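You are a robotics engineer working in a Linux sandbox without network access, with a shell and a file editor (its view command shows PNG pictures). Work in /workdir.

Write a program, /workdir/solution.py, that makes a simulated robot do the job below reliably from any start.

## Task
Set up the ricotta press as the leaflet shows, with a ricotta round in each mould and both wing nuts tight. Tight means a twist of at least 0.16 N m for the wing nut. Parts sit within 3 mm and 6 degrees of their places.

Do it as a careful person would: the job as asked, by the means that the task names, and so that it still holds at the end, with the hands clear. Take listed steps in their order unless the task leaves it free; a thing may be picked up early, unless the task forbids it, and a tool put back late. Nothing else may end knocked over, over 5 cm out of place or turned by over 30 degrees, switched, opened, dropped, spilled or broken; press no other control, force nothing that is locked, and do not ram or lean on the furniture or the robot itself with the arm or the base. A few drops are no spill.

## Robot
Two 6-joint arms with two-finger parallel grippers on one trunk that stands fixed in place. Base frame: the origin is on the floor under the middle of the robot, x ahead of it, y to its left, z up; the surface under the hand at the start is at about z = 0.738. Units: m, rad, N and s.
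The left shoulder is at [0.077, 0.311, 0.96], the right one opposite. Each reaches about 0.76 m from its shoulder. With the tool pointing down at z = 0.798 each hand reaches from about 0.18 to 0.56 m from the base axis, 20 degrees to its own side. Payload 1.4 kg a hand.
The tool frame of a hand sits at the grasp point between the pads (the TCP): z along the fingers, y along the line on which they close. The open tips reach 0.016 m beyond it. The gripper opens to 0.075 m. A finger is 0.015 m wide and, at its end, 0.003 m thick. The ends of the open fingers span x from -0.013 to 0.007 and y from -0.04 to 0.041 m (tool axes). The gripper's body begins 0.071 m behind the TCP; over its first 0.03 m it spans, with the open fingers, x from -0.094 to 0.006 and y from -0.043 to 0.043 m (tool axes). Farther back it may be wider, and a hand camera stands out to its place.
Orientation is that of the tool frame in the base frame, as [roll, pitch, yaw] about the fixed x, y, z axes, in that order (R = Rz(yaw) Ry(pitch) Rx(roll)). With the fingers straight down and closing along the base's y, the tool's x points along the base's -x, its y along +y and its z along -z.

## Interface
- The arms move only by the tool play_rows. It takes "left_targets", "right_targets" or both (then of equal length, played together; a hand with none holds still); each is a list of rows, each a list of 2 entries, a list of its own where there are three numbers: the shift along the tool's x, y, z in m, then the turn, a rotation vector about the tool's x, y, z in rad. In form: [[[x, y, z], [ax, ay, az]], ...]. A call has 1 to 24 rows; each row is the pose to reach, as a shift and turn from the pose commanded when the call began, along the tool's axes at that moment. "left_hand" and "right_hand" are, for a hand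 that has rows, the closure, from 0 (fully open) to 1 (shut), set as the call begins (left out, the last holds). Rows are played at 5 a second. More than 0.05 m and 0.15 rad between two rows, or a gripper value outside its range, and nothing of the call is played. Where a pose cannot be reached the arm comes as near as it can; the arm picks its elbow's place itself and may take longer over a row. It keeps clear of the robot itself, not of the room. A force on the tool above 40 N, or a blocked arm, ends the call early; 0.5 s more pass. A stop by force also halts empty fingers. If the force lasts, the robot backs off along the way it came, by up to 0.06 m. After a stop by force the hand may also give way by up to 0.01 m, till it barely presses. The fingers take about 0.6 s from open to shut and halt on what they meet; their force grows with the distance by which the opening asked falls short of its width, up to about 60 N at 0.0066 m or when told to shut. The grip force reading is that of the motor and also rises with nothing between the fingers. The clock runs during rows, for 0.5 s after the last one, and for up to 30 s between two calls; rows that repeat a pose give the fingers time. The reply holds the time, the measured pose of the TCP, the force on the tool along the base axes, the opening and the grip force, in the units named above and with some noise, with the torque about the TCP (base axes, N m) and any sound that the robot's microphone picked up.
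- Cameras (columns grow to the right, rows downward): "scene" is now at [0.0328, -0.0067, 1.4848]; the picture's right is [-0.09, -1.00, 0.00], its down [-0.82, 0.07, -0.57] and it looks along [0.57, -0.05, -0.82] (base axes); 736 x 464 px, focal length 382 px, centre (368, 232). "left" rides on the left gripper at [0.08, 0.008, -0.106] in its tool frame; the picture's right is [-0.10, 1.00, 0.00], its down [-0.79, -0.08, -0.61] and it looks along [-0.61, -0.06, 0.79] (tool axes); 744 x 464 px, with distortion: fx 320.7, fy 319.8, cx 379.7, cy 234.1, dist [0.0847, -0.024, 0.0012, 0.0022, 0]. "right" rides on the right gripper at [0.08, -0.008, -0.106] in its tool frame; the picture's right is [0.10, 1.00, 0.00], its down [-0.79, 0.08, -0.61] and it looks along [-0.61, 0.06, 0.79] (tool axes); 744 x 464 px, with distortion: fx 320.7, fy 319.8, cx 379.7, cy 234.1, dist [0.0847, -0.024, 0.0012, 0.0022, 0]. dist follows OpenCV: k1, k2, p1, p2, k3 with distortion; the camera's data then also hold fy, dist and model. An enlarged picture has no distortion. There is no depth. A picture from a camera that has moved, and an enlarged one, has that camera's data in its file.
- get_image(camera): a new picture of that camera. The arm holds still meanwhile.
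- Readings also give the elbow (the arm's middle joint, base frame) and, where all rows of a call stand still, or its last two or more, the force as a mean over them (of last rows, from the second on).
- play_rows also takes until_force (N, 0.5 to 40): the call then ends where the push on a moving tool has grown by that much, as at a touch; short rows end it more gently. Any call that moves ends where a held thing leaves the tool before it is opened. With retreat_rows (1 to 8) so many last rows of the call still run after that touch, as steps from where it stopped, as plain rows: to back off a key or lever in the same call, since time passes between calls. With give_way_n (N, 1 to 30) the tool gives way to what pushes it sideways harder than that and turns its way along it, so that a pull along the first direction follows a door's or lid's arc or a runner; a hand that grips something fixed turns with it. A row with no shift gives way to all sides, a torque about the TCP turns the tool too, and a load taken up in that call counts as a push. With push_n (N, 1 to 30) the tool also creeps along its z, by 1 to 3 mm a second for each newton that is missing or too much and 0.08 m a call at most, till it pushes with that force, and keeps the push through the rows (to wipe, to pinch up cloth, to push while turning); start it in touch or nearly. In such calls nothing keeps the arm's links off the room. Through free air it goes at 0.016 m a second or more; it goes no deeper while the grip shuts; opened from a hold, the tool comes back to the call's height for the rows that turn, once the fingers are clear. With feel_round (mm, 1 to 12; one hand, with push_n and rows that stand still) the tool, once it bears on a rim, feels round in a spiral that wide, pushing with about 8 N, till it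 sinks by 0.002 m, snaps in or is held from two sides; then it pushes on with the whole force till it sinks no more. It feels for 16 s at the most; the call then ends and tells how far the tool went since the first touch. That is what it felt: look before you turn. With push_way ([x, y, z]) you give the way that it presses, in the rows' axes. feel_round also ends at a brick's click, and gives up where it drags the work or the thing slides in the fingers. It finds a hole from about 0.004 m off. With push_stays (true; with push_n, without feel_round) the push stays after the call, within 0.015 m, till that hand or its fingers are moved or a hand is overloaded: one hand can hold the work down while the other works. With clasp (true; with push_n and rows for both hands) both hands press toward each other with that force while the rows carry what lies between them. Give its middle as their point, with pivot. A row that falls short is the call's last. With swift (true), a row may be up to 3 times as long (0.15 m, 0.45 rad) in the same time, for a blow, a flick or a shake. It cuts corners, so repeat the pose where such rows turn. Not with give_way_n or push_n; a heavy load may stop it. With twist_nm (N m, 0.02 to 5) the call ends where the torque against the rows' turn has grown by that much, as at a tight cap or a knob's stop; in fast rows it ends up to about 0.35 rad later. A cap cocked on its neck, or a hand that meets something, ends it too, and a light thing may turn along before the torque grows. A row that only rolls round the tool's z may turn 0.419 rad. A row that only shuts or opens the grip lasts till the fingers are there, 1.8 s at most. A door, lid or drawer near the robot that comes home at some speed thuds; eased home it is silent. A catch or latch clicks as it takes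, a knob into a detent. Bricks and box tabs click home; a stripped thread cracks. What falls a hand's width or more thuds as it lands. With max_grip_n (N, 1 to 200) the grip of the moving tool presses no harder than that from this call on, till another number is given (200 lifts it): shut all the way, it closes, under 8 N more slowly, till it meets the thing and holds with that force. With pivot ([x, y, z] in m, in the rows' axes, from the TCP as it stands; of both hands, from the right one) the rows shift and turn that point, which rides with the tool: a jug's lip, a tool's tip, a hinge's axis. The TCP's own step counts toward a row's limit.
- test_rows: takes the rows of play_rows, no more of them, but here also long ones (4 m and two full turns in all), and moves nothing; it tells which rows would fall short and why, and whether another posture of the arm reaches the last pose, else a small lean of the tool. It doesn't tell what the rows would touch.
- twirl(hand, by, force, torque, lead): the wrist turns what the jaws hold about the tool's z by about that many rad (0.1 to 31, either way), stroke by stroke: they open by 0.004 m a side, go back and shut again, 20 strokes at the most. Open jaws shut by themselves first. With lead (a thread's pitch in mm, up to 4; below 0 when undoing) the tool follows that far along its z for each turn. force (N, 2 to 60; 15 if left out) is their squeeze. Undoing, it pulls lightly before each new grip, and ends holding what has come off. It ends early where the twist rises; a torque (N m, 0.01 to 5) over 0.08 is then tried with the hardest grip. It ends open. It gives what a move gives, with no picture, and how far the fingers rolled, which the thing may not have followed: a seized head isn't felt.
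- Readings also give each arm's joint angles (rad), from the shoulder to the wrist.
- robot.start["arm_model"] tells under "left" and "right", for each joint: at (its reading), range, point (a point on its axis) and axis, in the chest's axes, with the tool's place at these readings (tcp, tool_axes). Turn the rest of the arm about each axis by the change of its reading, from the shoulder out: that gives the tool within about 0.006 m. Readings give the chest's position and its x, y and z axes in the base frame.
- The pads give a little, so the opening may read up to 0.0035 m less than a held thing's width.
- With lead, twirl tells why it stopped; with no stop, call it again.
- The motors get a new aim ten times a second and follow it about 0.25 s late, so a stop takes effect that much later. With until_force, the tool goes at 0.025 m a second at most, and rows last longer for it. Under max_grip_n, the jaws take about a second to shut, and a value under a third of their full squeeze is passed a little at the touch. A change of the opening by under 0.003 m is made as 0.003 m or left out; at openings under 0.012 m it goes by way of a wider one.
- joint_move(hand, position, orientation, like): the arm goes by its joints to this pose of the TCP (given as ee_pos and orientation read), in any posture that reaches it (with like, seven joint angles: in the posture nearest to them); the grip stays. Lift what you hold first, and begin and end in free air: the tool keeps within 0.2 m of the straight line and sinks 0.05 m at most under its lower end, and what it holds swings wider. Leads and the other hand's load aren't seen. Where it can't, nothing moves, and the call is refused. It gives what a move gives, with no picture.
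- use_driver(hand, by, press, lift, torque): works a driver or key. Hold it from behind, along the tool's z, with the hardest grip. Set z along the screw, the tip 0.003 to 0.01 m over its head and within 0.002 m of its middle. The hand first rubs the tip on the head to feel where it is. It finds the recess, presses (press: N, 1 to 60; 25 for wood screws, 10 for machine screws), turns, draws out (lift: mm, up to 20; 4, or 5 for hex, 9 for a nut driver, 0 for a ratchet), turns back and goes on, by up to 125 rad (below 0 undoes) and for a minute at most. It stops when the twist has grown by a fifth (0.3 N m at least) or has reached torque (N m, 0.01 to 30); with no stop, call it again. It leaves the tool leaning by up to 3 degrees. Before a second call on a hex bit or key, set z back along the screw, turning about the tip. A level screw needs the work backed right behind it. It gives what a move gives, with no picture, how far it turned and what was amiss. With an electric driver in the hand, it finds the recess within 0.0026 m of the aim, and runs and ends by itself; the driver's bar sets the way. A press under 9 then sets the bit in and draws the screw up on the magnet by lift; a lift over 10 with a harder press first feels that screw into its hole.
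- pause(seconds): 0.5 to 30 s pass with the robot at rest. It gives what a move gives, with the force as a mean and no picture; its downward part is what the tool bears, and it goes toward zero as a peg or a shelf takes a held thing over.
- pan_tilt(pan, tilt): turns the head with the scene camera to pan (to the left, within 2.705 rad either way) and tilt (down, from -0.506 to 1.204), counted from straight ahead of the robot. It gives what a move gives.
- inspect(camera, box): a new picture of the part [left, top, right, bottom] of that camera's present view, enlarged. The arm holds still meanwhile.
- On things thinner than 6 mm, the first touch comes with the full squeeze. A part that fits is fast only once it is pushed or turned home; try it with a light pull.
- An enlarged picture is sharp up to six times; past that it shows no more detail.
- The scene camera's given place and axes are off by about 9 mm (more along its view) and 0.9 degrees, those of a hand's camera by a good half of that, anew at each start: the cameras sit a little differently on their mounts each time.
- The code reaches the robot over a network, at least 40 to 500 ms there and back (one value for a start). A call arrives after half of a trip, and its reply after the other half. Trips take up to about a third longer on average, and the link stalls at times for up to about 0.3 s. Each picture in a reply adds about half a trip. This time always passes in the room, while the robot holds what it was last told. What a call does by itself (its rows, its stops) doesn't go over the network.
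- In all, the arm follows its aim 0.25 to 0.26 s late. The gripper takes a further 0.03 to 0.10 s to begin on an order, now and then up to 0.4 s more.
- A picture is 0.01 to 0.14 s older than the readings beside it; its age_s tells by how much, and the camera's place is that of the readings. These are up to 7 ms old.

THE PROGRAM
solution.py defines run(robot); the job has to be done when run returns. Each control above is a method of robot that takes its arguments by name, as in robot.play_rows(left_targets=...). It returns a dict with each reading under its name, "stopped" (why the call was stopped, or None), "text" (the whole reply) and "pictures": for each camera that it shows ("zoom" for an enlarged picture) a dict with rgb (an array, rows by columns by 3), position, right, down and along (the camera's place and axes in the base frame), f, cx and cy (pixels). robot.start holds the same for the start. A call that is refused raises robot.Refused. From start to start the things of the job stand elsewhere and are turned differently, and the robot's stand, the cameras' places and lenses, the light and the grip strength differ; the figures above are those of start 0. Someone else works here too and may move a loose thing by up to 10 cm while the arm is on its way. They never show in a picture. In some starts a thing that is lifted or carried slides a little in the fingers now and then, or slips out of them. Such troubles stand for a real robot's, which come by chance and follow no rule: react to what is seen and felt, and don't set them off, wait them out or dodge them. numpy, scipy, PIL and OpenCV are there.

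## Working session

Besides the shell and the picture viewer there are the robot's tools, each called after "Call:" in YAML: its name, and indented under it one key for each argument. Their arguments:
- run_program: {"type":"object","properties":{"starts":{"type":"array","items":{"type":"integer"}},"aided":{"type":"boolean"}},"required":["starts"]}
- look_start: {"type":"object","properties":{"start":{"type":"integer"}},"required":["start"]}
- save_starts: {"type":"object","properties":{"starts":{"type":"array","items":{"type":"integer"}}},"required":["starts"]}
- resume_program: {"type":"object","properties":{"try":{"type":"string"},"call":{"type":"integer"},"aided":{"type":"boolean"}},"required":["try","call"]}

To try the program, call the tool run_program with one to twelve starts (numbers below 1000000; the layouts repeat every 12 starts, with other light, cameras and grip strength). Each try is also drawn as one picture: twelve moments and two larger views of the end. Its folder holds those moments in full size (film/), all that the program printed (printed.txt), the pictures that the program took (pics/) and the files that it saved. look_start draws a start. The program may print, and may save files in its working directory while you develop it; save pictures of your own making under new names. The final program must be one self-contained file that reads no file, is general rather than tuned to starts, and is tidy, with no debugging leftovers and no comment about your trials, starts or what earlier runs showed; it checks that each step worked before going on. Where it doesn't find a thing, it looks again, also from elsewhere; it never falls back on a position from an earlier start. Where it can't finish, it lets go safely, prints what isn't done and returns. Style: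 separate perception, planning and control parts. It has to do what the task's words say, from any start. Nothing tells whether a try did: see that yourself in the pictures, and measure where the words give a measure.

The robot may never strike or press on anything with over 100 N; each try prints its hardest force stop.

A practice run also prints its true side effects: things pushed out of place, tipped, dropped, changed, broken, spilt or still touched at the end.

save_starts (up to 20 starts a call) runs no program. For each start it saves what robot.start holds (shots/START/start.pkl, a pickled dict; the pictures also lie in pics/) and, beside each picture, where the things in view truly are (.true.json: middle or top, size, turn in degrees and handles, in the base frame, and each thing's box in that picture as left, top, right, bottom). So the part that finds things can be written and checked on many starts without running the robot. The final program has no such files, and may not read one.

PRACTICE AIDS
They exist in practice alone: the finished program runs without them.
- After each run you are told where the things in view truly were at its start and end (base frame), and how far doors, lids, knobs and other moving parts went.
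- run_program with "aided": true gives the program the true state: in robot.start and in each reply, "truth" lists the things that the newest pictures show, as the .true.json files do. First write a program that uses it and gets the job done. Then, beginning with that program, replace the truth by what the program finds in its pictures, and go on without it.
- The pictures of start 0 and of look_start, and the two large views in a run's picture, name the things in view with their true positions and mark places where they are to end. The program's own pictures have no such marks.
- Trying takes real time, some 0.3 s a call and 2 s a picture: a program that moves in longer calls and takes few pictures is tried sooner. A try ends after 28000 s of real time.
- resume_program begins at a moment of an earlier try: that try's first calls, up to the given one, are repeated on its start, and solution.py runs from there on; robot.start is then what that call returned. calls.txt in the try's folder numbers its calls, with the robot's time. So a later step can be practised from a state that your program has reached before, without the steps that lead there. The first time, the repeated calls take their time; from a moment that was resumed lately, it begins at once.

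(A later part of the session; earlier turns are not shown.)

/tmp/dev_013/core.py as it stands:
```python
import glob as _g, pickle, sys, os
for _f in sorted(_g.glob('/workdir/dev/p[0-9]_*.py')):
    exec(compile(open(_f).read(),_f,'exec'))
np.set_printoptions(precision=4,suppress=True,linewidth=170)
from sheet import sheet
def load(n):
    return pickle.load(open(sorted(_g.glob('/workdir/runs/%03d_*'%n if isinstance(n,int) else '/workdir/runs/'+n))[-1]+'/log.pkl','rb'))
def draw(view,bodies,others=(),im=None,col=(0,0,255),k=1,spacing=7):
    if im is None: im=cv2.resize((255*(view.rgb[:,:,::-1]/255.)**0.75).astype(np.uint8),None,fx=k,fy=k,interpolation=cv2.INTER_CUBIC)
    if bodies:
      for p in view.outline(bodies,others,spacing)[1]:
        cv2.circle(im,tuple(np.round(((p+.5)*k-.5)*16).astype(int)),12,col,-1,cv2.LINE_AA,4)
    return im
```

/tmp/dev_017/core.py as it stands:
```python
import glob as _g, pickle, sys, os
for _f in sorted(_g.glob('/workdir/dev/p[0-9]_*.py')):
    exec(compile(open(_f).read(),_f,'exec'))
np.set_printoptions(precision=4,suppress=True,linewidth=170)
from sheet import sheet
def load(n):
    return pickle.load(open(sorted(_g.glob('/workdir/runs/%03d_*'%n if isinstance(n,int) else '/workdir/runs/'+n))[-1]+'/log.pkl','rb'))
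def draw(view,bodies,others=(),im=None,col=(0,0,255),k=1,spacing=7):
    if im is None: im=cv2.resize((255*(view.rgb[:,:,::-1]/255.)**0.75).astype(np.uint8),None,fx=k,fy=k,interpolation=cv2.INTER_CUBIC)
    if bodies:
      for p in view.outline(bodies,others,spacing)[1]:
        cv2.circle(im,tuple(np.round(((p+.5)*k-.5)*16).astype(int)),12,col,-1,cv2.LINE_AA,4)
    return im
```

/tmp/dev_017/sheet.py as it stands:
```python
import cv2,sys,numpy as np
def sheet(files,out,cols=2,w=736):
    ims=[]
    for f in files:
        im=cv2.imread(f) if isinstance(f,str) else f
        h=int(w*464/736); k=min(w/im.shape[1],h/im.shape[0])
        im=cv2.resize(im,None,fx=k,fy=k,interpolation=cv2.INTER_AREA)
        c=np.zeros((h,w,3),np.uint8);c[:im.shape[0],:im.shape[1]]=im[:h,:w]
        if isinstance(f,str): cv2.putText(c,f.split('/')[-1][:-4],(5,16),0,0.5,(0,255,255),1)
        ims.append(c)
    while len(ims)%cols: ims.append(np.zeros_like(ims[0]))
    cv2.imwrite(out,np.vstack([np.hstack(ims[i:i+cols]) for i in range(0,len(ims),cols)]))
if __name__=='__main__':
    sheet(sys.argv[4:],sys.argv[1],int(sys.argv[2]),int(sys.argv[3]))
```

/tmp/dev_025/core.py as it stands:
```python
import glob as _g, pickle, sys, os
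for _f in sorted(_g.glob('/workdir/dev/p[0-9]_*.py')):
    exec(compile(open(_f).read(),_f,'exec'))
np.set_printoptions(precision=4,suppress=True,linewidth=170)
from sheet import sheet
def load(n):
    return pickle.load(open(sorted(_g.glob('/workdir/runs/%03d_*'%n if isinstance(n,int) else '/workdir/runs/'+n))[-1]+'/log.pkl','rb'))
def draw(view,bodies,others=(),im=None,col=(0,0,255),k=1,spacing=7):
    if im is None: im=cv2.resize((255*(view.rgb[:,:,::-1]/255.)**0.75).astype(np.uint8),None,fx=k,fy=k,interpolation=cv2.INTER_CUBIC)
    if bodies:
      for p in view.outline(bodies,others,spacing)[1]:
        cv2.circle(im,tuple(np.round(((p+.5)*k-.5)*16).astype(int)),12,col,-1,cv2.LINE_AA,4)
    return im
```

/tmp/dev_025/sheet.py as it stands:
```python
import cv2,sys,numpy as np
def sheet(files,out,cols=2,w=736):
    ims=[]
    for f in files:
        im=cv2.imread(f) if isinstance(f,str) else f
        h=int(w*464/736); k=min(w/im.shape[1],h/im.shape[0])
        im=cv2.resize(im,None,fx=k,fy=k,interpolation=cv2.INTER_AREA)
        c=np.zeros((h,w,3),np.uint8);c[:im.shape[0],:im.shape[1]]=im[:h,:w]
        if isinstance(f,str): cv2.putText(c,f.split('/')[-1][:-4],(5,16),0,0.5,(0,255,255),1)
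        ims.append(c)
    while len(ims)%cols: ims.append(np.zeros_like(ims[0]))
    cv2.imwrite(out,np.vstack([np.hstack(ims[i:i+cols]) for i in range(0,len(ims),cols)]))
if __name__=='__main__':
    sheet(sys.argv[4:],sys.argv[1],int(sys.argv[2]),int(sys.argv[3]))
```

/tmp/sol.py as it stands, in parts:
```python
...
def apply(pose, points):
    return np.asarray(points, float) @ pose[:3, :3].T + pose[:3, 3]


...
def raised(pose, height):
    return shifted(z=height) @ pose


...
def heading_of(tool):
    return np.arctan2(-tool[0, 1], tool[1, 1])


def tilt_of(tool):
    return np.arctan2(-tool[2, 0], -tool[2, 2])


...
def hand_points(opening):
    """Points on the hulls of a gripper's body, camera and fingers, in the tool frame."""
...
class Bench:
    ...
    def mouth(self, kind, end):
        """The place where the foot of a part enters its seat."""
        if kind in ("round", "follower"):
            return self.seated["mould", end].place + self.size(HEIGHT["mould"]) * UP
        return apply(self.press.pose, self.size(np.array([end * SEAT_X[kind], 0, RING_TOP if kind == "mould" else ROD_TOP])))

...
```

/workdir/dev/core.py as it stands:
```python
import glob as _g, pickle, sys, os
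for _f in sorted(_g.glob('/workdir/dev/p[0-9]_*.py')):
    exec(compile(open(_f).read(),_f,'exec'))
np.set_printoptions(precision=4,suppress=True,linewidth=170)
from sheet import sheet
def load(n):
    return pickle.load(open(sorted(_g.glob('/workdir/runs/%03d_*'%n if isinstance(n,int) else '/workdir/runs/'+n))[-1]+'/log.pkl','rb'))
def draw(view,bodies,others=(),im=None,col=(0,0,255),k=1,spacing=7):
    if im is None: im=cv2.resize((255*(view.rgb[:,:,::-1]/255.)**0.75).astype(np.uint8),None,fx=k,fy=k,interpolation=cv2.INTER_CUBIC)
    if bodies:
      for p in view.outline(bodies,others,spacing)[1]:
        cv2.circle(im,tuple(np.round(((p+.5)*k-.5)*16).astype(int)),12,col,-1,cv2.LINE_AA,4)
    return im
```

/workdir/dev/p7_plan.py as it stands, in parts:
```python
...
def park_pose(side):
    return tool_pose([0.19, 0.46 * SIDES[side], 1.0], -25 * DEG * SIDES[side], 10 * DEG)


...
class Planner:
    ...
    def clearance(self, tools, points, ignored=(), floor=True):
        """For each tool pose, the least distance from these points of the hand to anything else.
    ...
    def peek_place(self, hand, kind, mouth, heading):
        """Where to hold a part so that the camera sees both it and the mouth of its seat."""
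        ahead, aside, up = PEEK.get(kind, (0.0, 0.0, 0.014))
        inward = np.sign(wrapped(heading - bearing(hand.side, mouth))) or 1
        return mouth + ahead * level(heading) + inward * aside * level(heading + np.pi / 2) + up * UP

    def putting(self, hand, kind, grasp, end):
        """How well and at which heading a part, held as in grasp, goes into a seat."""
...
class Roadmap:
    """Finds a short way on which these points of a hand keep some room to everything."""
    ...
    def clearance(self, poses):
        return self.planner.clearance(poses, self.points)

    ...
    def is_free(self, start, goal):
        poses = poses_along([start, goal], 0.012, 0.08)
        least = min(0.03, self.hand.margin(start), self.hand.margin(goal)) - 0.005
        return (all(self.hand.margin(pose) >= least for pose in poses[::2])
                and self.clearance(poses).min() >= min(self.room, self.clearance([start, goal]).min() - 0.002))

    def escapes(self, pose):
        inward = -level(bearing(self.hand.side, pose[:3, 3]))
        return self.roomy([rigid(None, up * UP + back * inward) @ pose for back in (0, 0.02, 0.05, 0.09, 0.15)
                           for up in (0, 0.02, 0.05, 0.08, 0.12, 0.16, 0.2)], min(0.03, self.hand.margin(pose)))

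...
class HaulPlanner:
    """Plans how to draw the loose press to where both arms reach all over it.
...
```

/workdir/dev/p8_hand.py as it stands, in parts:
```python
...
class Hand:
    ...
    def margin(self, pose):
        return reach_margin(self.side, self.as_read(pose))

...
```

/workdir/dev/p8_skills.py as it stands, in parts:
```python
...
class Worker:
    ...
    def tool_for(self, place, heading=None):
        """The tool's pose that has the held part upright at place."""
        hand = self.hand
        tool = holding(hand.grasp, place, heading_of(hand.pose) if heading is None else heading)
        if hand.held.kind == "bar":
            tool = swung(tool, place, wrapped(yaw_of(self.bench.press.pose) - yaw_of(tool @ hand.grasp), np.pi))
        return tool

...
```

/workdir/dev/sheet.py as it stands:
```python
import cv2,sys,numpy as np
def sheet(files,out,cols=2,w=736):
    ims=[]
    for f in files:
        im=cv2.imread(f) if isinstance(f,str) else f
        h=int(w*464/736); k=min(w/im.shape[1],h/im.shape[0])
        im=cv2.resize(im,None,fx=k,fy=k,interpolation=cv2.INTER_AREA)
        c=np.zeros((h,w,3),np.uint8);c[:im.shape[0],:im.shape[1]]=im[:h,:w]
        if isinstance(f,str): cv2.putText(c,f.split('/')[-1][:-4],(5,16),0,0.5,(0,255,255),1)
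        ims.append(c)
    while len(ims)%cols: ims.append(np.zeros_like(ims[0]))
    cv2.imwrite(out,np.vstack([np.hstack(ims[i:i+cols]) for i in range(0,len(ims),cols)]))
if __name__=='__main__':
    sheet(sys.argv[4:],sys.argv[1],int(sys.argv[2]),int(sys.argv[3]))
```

View /workdir/runs/027_start168/film.png

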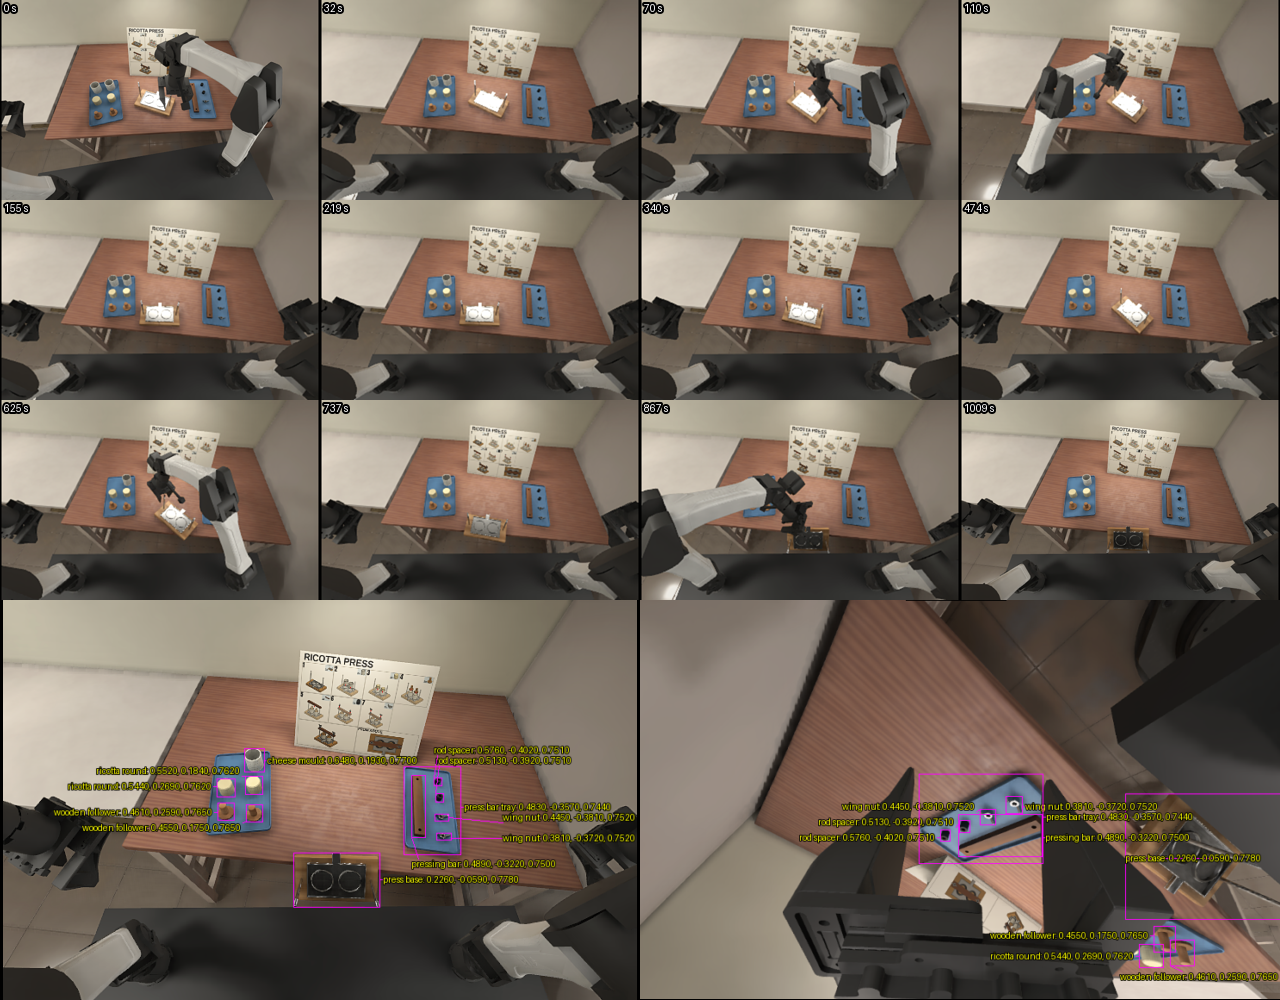

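```bash
cd /workdir; awk '$1>=305 && $1<=600' runs/027_start168/dbg.txt | grep "  press \[\|haul\|TROUBLE\| rod \|bears" | sed 's/  */ /g;s/\[ /[/g' | cut -c1-125; cat > /tmp/h5.py <<'E'
import sys; sys.path.insert(0,'/workdir/dev')
from core import *
import glob
for p in sorted(glob.glob('/workdir/runs/027_start168/ck_*'),key=lambda p:int(p.split('ck_')[1].split('_')[0]))[:10]:
    job=pickle.load(open(p,'rb'));hp=HaulPlanner(job.bench)
    print(p.split('/')[-1],np.round(np.array(hp.fronts)[:,:2]*1e3).tolist(),np.round(hp.start*[1e3,1e3,57.3]))
E
python3 /tmp/h5.py; grep -h -A4 "hauled" runs/027_*1[67][!8]/dbg.txt | grep "hauled\| press \[" | sed 's/  */ /g;s/scale.*//' | awk '$2=="hauled"{h=$0;next} h{print h,"|",$0;h=""}' | sed 's/hauled//;s/press//;s/741.//' | tr -d '[].' | awk '{printf "(%d %d %d) ",$11-$6,$12-$7,$13-$8}'
```

```text
 305 TROUBLE the fingers did not close on the mould ['work', 'install', 'fetch', 'take']
 311 press [425. -70. 703.] 45 scale 0.929 [('press', [0.415, -0.095, 0.819], 44.0, 0)]
 330 >> haul 1
 343 rod right p [484.6 -9. 820.4] ori [0.1 -14.5 34.4] strain [-0.5 -1.9 -10.2] [-0.7 0.9 0. ] F [0.7 -0.3 0.4] M [0.04 0.08
 358 bears right p [371.6 75. 821.6] ori [0.2 -14. 50.7] strain [0.2 -0.5 -12.8] [-0.4 0.3 0. ] F [1.9 1.1 3.4] M [0.03 0.03 
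 361 hauled right [425. -70.] -> [369. -11.] 85
 364 press [371. -15. 703.] 86 scale 0.929 [('press', [0.363, -0.036, 0.819], 85.0, 0)]
 365 press [371. -15. 703.] 86 scale 0.929 [('press', [0.363, -0.036, 0.819], 85.0, 0)]
 402 TROUBLE the fingers did not close on the mould ['work', 'install', 'fetch', 'take']
 408 press [388. -90. 703.] 47 scale 0.929 [('press', [0.378, -0.114, 0.819], 46.0, 0)]
 427 >> haul 1
 440 rod right p [444.6 -26.4 822. ] ori [0. -9.6 35.4] strain [1.2 -1.5 -8. ] [-0.4 0.6 -0.2] F [-3.3 -2.3 0.1] M [0.04 0.04
 455 bears right p [342.2 56.2 822.8] ori [-1.2 -8.9 50.9] strain [1.9 -0.4 -12.7] [-0.1 0.2 -0. ] F [0.6 2. 5.9] M [-0.05 0.
 458 hauled right [388. -90.] -> [340. -34.] 82
 461 press [337. -33. 703.] 80 scale 0.929 [('press', [0.327, -0.053, 0.818], 79.0, 2)]
 462 press [336. -33. 703.] 80 scale 0.929 [('press', [0.327, -0.053, 0.818], 79.0, 2)]
 508 TROUBLE the mould is not where it was ['work', 'install', 'fetch', 'take', 'sight']
 513 press [337. -33. 703.] 80 scale 0.929 [('press', [0.327, -0.053, 0.818], 79.0, 2)]
 550 TROUBLE the fingers did not close on the mould ['work', 'install', 'fetch', 'take']
 556 press [267. -43. 703.] 91 scale 0.929 [('press', [0.226, -0.06, 0.777], 89.0, 47)]
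 581 TROUBLE the press is not where it was ['work', 'install', 'hunt', 'review', 'approach_press', 'sight_press']
 586 press [265. -42. 703.] 90 scale 0.929 [('press', [0.226, -0.059, 0.778], 88.0, 45)]
ck_114_ready.pkl [[327.0, -370.0], [382.0, 314.0]] [395.   2.  89.]
ck_130_trouble.pkl [[350.0, -387.0], [408.0, 327.0]] [414.   2.  89.]
ck_157_ready.pkl [[342.0, -390.0], [400.0, 331.0]] [414.   2.  88.]
ck_175_trouble.pkl [[342.0, -390.0], [400.0, 331.0]] [414.   2.  88.]
ck_287_ready.pkl [[342.0, -390.0], [400.0, 331.0]] [398.   1.  85.]
ck_305_trouble.pkl [[342.0, -390.0], [400.0, 331.0]] [398.   1.  85.]
ck_384_ready.pkl [[342.0, -390.0], [400.0, 331.0]] [371. -15.  86.]
ck_402_trouble.pkl [[342.0, -390.0], [400.0, 331.0]] [371. -15.  86.]
ck_481_ready.pkl [[342.0, -390.0], [400.0, 331.0]] [336. -33.  80.]
ck_508_trouble.pkl [[342.0, -390.0], [400.0, 331.0]] [336. -33.  80.]
(-2 -14 1) (-1 3 0) (-1 0 -1) (5 -8 1) (-1 -16 648) (-1 1 0) (0 5 0) (3 14 0) (3 1 -6) (2 -12 -1) (3 -10 2) (1 -6 3) (-2 -8 0) (6 -5 0) (0 -5 0) (7 -10 -1) (1 -2 0) (4 -2 -1) (0 -5 2) (-3 1 -3) (6 -3 639) (-6 -1 1) (-5 -13 0) (-6 -6 1) (4 1 0) (0 1 0) (-4 1 -3) 
```

```bash
cd /workdir; /tmp/S 027_start176 110 560 150 | grep -v "parts\|hunt\| rod \|bears right\|haul"; grep "truth" runs/027_start176/dbg.txt | head -8 | grep -o "^ *[0-9]*\|('mould'[^)]*)" | tr '\n' ' '
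```

```text
 115 choose left [599. 245. 744.] lean 0 end 1 [0. 45.]
 124 close_in [0.4 -0.3 0.2] strain [1.7 -0.6 -0.1]
 126 took mould width 61.4 expected 59.6 true [(61.0)] grasp [27.6 0. 38.3 -0.3 -135.1 -0. ]
 129 INJECT mould
 130 TROUBLE injected drop of the mould ['work', 'install', 'fetch', 'drop']
 160 >> review mould -1
 167 judge mould askew [-47.6 6.2 -4.7] 1 true []
 167 choose right [377. -96. 714.] lean 1 end 1 [42. 1.]
 176 close_in [-1.6 -2.4 -8.1] strain [-7.6 -5.6 -23.6]
 178 TROUBLE the fingers did not close on the mould ['work', 'install', 'fetch', 'take']
 218 close_in [1.2 0.5 2.3] strain [0.8 -0.3 -7. ]
 265 >> review mould -1
 272 judge mould absent [-40. -0.1 17.3] 12 true []
 272 >> review mould 1
 277 judge mould absent [36.6 1.7 36.2] 2 true []
 287 choose left [447. 249. 754.] lean 89 end 1 [13. 49.]
 296 close_in [-0. 0.4 0.5] strain [0.8 -0.3 -2. ]
 298 took mould width 61.0 expected 61.4 true [(61.0)] grasp [-26.9 0. 41.7 -88.5 115.2 -32.3]
 300 >> put 1
 308 TROUBLE the mould is not seen in the fingers ['work', 'install', 'put', 'sight_seat', 'check_grasp']
 329 >> put 1
 337 TROUBLE the mould is not seen in the fingers ['work', 'install', 'put', 'sight_seat', 'check_grasp']
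 344 TROUBLE there is no free way for the left arm ['get_ready', 'break_off', 'park', 'way_to']
 365 >> set_down
 377 bears left p [324.2 398.1 776.9] ori [1.3 27.1 -38.8] strain [-0. -2.7 -13.9] [-0.9 -0.1 0.2] F [0.2 -1. 5.4] M [-0.09 0.02 0.05] op 59.9
 397 choose left [335. 393. 783.] lean 180 end 1 [90. -40.]
 407 close_in [-0.8 0.7 0.9] strain [-1.6 -0.5 0.7]
 409 took mould width 61.3 expected 61.4 true [(61.0)] grasp [26.8 0. -22.9 31.5 -31.4 -85.8]
 411 TROUBLE the mould is not seen in the fingers ['work', 'install', 'fetch', 'drop', 'lift', 'check_grasp']
 432 >> set_down
 442 bears left p [323.3 405.4 753.5] ori [-0.9 -49.3 81.9] strain [-7. -4.6 -12.2] [-2. 1.9 -0.3] F [-1.2 -1.7 7.3] M [-0.07 0.07 -0.03] op 60.2
 466 >> review mould -1
 473 judge mould absent [-35.5 1.5 15.3] 18 true []
 473 >> review mould 1
 478 judge mould absent [34.8 1.5 36.6] 3 true []
 488 choose left [609. 153. 722.] lean 1 end 1 [-15. 39.]
 501 close_in [-1.9 1.1 -0.4] strain [-1.1 2.9 -4.1]
 503 took mould width 60.7 expected 61.4 true [(61.0)] grasp [28.8 0. 40.7 -144.6 -59.5 53.1]
 505 >> put 1
 525 sink foot-mouth [0.2 -0. -2.8] z/s 32.8 strain [-0.7 1.4 -8.4] F [-2.1 -0.3 1.7]
 531 sink foot-mouth [0.3 0.5 -9.1] z/s 26.9 strain [-0.8 1.2 -9.7] F [-2.7 -0.1 2.7]
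 531 >> release 1
 536 judge mould seated [40.3 -0.9 26.3] 0 true [([39.0, 7.0, 26.0], 0)]
 536 choose left [322. 433. 750.] lean 89 end -1 [-100. -44.]
 546 close_in [0.9 0.1 1. ] strain [1.7 1.3 2.1]
 548 took mould width 60.7 expected 61.4 true [(61.0)] grasp [30.2 0. 38.9 -100.9 -100.9 41.6]
 550 >> put -1
 115 ('mould', [0.612, 0.244, 0.782], -95.0, 0) ('mould', [0.605, 0.147, 0.782], -95.0, 0)  160 ('mould', [0.415, 0.237, 0.781], -77.0, 90) ('mould', [0.605, 0.147, 0.782], -95.0, 0)  265 ('mould', [0.415, 0.237, 0.781], -77.0, 90) ('mould', [0.605, 0.147, 0.782], -95.0, 0)  329 ('mould', [0.193, 0.46, 1.014], -101.0, 125) ('mould', [0.605, 0.147, 0.782], -95.0, 0)  365 ('mould', [0.2, 0.453, 1.016], -100.0, 125) ('mould', [0.605, 0.147, 0.782], -95.0, 0)  432 ('mould', [0.188, 0.453, 1.025], 145.0, 131) ('mould', [0.605, 0.147, 0.782], -95.0, 0)  715 ('mould', [0.369, -0.095, 0.806], -72.0, 180) ('mould', [0.383, -0.013, 0.806], -49.0, 0)  779 ('mould', [0.369, -0.095, 0.806], -72.0, 180) ('mould', [0.383, -0.013, 0.806], -49.0, 0) 
```

```bash
cd /workdir; /tmp/S 027_start179 560 760 150 | grep -v "parts\|haul"
```

```text
 562 judge follower seated [39. -1. 74.] 0 true [([-40.0, 9.0, 73.0], 0), ([41.0, 8.0, 73.0], 0)]
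 562 choose right [461. -387. 744.] lean 1 end 0 [-4. 0.]
 573 close_in [2.4 -0.8 2.1] strain [-2.3 0.1 -1.9]
 575 took bar width 34.9 expected 34.7 true [(34.0)] grasp [-56.8 0. 19. 0.1 179.8 0.1]
 578 INJECT bar
 579 TROUBLE injected drop of the bar ['work', 'install', 'fetch', 'drop']
 595 choose right [454. -400. 743.] lean 0 end 0 [-19. 0.]
 604 close_in [0.2 -0.2 1.3] strain [-3. 1. -1.2]
 606 took bar width 34.8 expected 34.7 true [(34.0)] grasp [-54.5 0. 20. -179.8 -0. -0.1]
 608 >> put 0
 642 sink foot-mouth [-0.2 0.4 -55.5] z/s 123.4 strain [0.2 0.6 -10.2] F [1. 0.7 4.5]
 642 >> release 0
 647 judge bar seated [0.9 0.1 124. ] 0 true [([-1.0, 7.0, 124.0], 0)]
 647 choose right [551. -468. 742.] lean 0 end 1 [-15. 15.]
 657 close_in [-0.3 0.4 -0.5] strain [-2.2 2.4 -11.5]
 659 took spacer width 21.2 expected 21.7 true [(22.0)] grasp [4.3 0. 24.5 -21.4 -163.7 2.9]
 662 INJECT spacer
 663 TROUBLE injected drop of the spacer ['work', 'install', 'fetch', 'drop']
 678 choose right [581. -475. 742.] lean 0 end 1 [-75. 25.]
 687 close_in [0. 0.8 2.2] strain [-0.4 -0.3 -1.3]
 689 TROUBLE the fingers did not close on the spacer ['work', 'install', 'fetch', 'take']
 703 choose right [578. -476. 742.] lean 0 end 1 [-60. 20.]
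 715 close_in [-1.2 -0.3 -0.9] strain [-4.3 -1. -11.4]
 717 TROUBLE the fingers did not close on the spacer ['work', 'install', 'fetch', 'take']
 730 choose right [573. -449. 742.] lean 0 end 1 [-75. 20.]
 739 close_in [-0.9 0.9 2.2] strain [-2.3 -2.8 -5.4]
 741 TROUBLE the fingers did not close on the spacer ['work', 'install', 'fetch', 'take']
 755 choose right [566. -451. 742.] lean 0 end 1 [-75. 15.]
```

```bash
cd /workdir; A=runs/027_start179/fit; B=runs/027_start176/fit; python3 dev/sheet.py /tmp/a.png 3 500 $(ls $A/068[0-6].jpg | head -2) $(ls $B/029[0-9].jpg | tail -2) $B/0308.jpg $B/0411.jpg; grep "truth" runs/027_start179/dbg.txt | sed -n 4,6p | grep -o "^ *[0-9]*\|('spacer'[^)]*)" | tr '\n' ' '; /tmp/L 027_start179 679 689; python3 - <<'E'
import sys; sys.path.insert(0,'/workdir/dev')
from core import *
L=load('027_start179');print([L[i][2]['right_opening'] for i in (687,688,689,717,741)])
E
```

```text
 678 ('spacer', [0.485, -0.447, 0.753], -94.0, 0) ('spacer', [0.574, -0.466, 0.753], -93.0, 0)  703 ('spacer', [0.48, -0.476, 0.753], -79.0, 0) ('spacer', [0.571, -0.466, 0.753], -95.0, 0)  730 ('spacer', [0.483, -0.471, 0.753], -77.0, 0) ('spacer', [0.566, -0.44, 0.753], -84.0, 0)  681 settle [-2.9 0.6 -4.3] [ 0.3 0.4 -0.1]
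 682 fit locate spacer 2 sc 0.64 n 159 cost 0.1 [ 2. -2.9 -0.6] [-0.6 -0.1 -0.1]
 682 fit pinpoint spacer 1 sc 0.63 n 102 cost 0.0 [-0. 0.5 0.5] [ 0.2 -0.6 0. ]
 682 fit pinpoint spacer 1 sc 0.63 n 102 cost 0.9 [-0.1 0.3 0.4] [ 0. -0.2 0. ]
 683 settle [ 0.5 -0.5 -1.5] [-0.2 0.1 -0.2]
 684 fit locate spacer 2 sc 0.69 n 155 cost 0.1 [-0.6 0. 0.8] [-0.1 -0. -0. ]
 684 fit pinpoint spacer 1 sc 0.67 n 115 cost 0.0 [0. 0.1 0.1] [-0. -0.3 0. ]
 684 fit pinpoint spacer 1 sc 0.67 n 115 cost 0.3 [-0. 0.1 0.1] [-0. -0.1 0. ]
 687 close_in [0. 0.8 2.2] strain [-0.4 -0.3 -1.3]
 689 TROUBLE the fingers did not close on the spacer ['work', 'install', 'fetch', 'take']
[0.04, 0.0239, 0.0239, 0.0, 0.0241]
```

View /tmp/a.png

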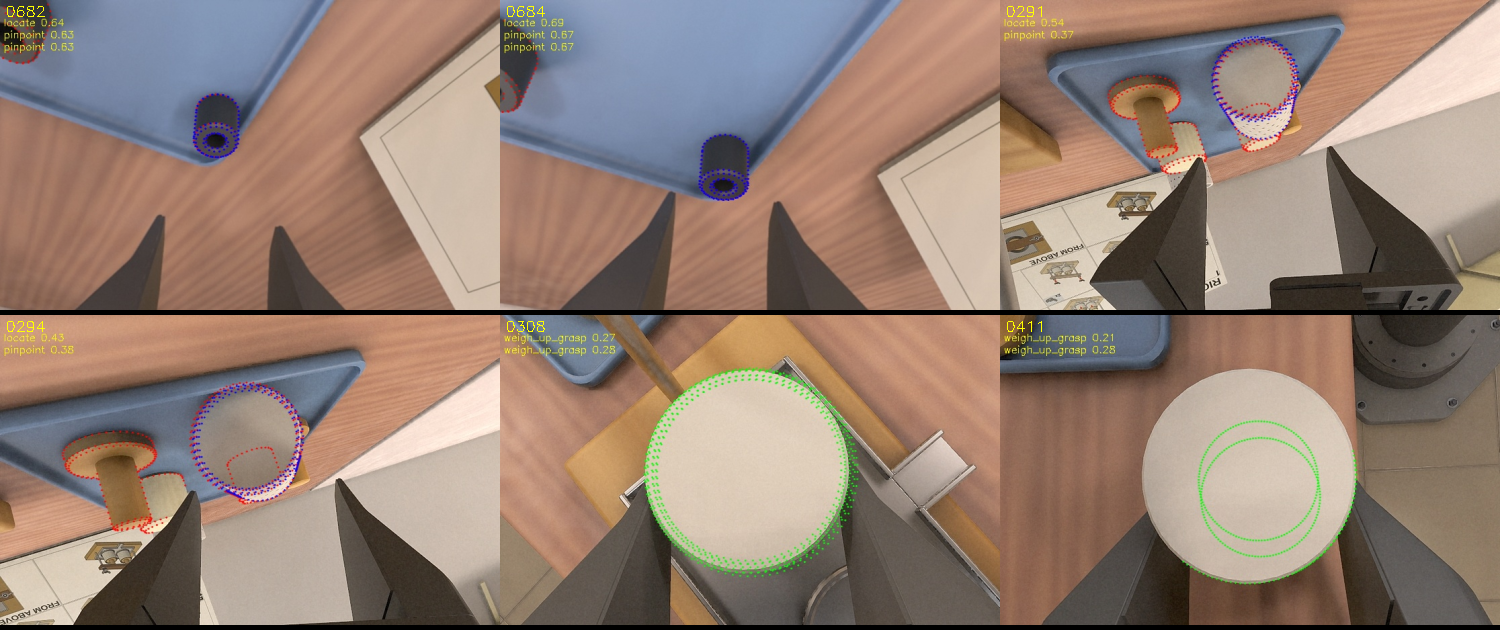

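```bash
cd /workdir; n=$(grep "TROUBLE there is no free" runs/027_start169/dbg.txt | awk '{print $1}'); /tmp/L 027_start169 $((n-12)) $n 170; echo; n=$(grep "INJECT round" runs/027_start173/dbg.txt | awk '{print $1}');  /tmp/S 027_start173 $n $((n+230)) | grep "choose\|TROUBLE\|took\|close_in\|judge\|set_down"; grep "truth" runs/027_start173/dbg.txt | sed -n 2,4p | grep -o "^ *[0-9]*\|('round'[^)]*)" | tr '\n' ' '; for s in 169 174 175; do echo; echo $s; grep "INJECT\|set_down\|choose.*lean [0-9][0-9]" runs/027_start$s/dbg.txt | sed 's/  */ /g' | tr '\n' ';'; done
```

```text
 119 settle [1. 1.2 2.5] [ 0. -0.2 0.1]
 120 fit locate mould 4 sc 0.50 n 611 cost 1.4 [-0.8 1.4 -0.1] [ 0.1 1.3 -0.3]
 120 fit pinpoint mould 1 sc 0.67 n 319 cost 0.0 [ 0.4 -0.3 0. ] [-0.3 -1.2 0. ]
 120 fit pinpoint mould 1 sc 0.66 n 319 cost 19.3 [ 0.2 -0.2 0. ] [-0.3 -1. -0. ]
 123 close_in [-0.9 -0.4 0.8] strain [-0.2 0.2 -3.6]
 125 took mould width 61.7 expected 61.0 true [np.float64(61.0)] grasp [ 26.6 0. 40.4 0. -140. 0.1]
 127 fit weigh_up_grasp mould 1 sc 0.58 n 425 cost 1.7 [-0.5 -0. -2.4] [-0.7 -1.1 0. ]
 127 >> put 1
 127 >> approach_press
 131 TROUBLE there is no free way for the left arm ['work', 'install', 'put', 'approach_press', 'way_to']

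 210 TROUBLE injected drop of the round ['work', 'install', 'fetch', 'drop']
 231 choose left [373. 302. 768.] lean 91 end -1 [-0. 26.]
 241 close_in [1.2 0.4 0.4] strain [-2. -0.2 -1.7]
 243 took round width 47.3 expected 47.0 true [(47.0)] grasp [-30.8 0. 23.8 -100.3 77. -63.9]
 245 >> set_down
 284 judge round askew [-33.5 5.6 51.6] 1 true []
 284 choose left [391. -33. 794.] lean 1 end 1 [-45. 21.]
 293 close_in [0.8 -2.1 3.5] strain [1.1 -0.6 3.6]
 295 TROUBLE the fingers did not close on the round ['work', 'install', 'fetch', 'take']
 325 judge round absent [-42. 0.8 47.2] 5 true []
 334 judge round absent [42.9 -3. 43.7] 12 true []
 344 choose left [339. 417. 768.] lean 89 end -1 [-47. -29.]
 353 close_in [0.6 -1.4 1.6] strain [-1.9 0.4 -2.2]
 355 took round width 47.1 expected 47.0 true [(47.0)] grasp [27.7 0. 24.2 -90.9 -90.6 52.6]
 357 >> set_down
 385 choose left [693. 398. 741.] lean 0 end -1 [15. 45.]
 395 close_in [-0.9 0.2 0. ] strain [-1.2 1.8 -7.1]
 397 took round width 47.1 expected 47.0 true [(47.0)] grasp [23.6 0. 32.5 17.7 -134.1 -7.3]
 430 judge round seated [-40.4 -0.7 30. ] 0 true [([-41.0, 5.0, 30.0], 180)]
 430 choose left [542. 193. 745.] lean 0 end 1 [-15. 10.]
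 434 TROUBLE the round is not where it was ['work', 'install', 'fetch', 'take', 'sight']
 231 ('round', [0.349, 0.307, 0.756], -90.0, 90) ('round', [0.536, 0.196, 0.757], -90.0, 0)  318 ('round', [0.351, 0.407, 0.756], -138.0, 90) ('round', [0.536, 0.196, 0.757], -90.0, 0)  450 ('round', [0.395, -0.036, 0.782], -139.0, 180) ('round', [0.613, 0.239, 0.757], -89.0, 0) 
169
 231 INJECT round; 600 INJECT nut; 708 >> set_down; 711 >> set_down;
174
 501 INJECT follower; 562 choose left [391. 239. 739.] lean 15 end 1 [-14. -5.]; 671 INJECT spacer; 687 choose right [ 594. -347. 744.] lean 91 end 1 [-55. 46.]; 910 >> set_down; 912 >> set_down;
175
 512 INJECT bar; 596 INJECT spacer; 725 INJECT nut; 838 >> set_down; 840 >> set_down;
```

```bash
cd /workdir; cat > /tmp/w.py <<'E'
import sys; sys.path.insert(0,'/workdir/dev')
from core import *
job=pickle.load(open('/workdir/runs/027_start169/ck_131_trouble.pkl','rb'));w=job.workers[0];h=w.hand;P=job.planner;b=job.bench
def d(T): return np.round(T[:3,3]*1e3),round(heading_of(T)/DEG),round(tilt_of(T)/DEG),round(h.margin(T),2)
worth,hd=P.putting(h,'mould',h.grasp,1);goal=raised(w.tool_for(P.peek_place(h,'mould',b.mouth('mould',1),hd),hd),.008)
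def chk(goal):
  print(d(h.pose),d(goal),h.doubt)
  pts=np.vstack([hand_points(h.opening),apply(h.grasp,h.held.shape.points)])
  for room in (.03,.018,.008,.002):
    r=Roadmap(P,h,pts,room+h.doubt[0]);E=r.escapes(goal);S=r.escapes(h.pose)
    print(room,r.clearance([h.pose,goal]),len(S),sum(r.is_free(h.pose,e) for e in S),len(E),sum(r.is_free(e,goal) for e in E),r.way(h.pose,goal) is not None)
  return r
r=chk(goal);print(np.round(r.clearance([raised(goal,z) for z in np.arange(0,.2,.015)])*1e3))
job=pickle.load(open('/workdir/runs/027_start176/ck_344_trouble.pkl','rb'));w=job.workers[0];h=w.hand;P=job.planner;b=job.bench
r=chk(park_pose('left'));print(np.round(r.clearance([raised(h.pose,z) for z in np.arange(-.075,.1,.015)])*1e3))
E
python3 /tmp/w.py
```

```text
(array([548., 345., 879.]), 0, 38, 1.24) (array([366.,  41., 843.]), 50, 39, 0.26) [0.008  0.0262]
0.03 [0.049  0.0209] 35 35 4 0 False
0.018 [0.049  0.0209] 35 35 10 2 False
0.008 [0.049  0.0209] 35 35 18 8 False
0.002 [0.049  0.0209] 35 35 23 23 False
[ 21.  23.  25.  29.  29.  29.  29.  29.  29.  31.  39.  51.  64. 256.]
(array([337.,  25., 900.]), -134, -44, 0.04) (array([ 190.,  460., 1000.]), -25, 10, 0.03) [0.012  0.0349]
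0.03 [0.0204 0.2189] 0 0 1 1 False
0.018 [0.0204 0.2189] 0 0 1 1 False
0.008 [0.0204 0.2189] 2 2 1 1 True
0.002 [0.0204 0.2189] 2 2 1 1 True
[18. 20. 20. 20. 20. 20. 20. 20. 20. 21. 30. 42.]
```

```bash
cd /workdir && wc -l dev/p*.py && cat dev/build.py && ls
```

```text
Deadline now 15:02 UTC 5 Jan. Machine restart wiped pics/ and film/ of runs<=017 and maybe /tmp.
017 (108-119, aided logs only): ok 108,109,110,113,114,118; fails: bar seat (111,116,117), dropped round not found (112), spacer (115), no free way (117,119). twists overshoot to 0.55-0.69
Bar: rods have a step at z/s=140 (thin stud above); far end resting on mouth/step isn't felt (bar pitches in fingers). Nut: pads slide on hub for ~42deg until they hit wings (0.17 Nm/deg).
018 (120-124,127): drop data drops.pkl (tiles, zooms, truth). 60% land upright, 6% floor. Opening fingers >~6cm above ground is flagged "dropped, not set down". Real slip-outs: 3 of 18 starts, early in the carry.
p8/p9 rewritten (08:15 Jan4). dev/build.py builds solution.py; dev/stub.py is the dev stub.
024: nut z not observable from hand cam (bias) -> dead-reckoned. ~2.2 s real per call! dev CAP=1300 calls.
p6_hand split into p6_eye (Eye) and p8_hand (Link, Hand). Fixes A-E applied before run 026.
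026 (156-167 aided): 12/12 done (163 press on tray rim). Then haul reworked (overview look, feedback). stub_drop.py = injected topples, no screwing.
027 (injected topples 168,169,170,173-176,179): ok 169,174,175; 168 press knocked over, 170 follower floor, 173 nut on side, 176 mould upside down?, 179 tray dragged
   258 dev/p1_geometry.py
    77 dev/p2_arm.py
   242 dev/p3_fit.py
    85 dev/p4_shapes.py
   313 dev/p5_bench.py
   122 dev/p6_eye.py
   391 dev/p7_plan.py
   156 dev/p8_hand.py
   392 dev/p8_skills.py
   195 dev/p9_job.py
    14 dev/plot.py
  2245 total
import glob
HEAD='''"""Sets up the ricotta press and tightens its wing nuts.

The order is the leaflet's: moulds, ricotta rounds, followers, pressing bar,
spacers, wing nuts.  Perception fits outlines of the parts to the edges in the
pictures; planning picks grasps and free ways; control carries them out by
sight and touch.  Each step is checked, and after trouble the robot gets clear,
looks at the bench afresh and goes on from what it finds.
"""
'''
TAIL='''

def run(robot):
    Job(robot).run()
'''
parts=[open(f).read().strip('\n') for f in sorted(glob.glob('/workdir/dev/p[0-9]_*.py'))]
import sys
open(sys.argv[1] if sys.argv[1:] else '/workdir/solution.py','w').write(HEAD+'\n\n\n'.join(parts)+'\n'+TAIL)
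dev
pics
runs
shots
solution.py
start0
```

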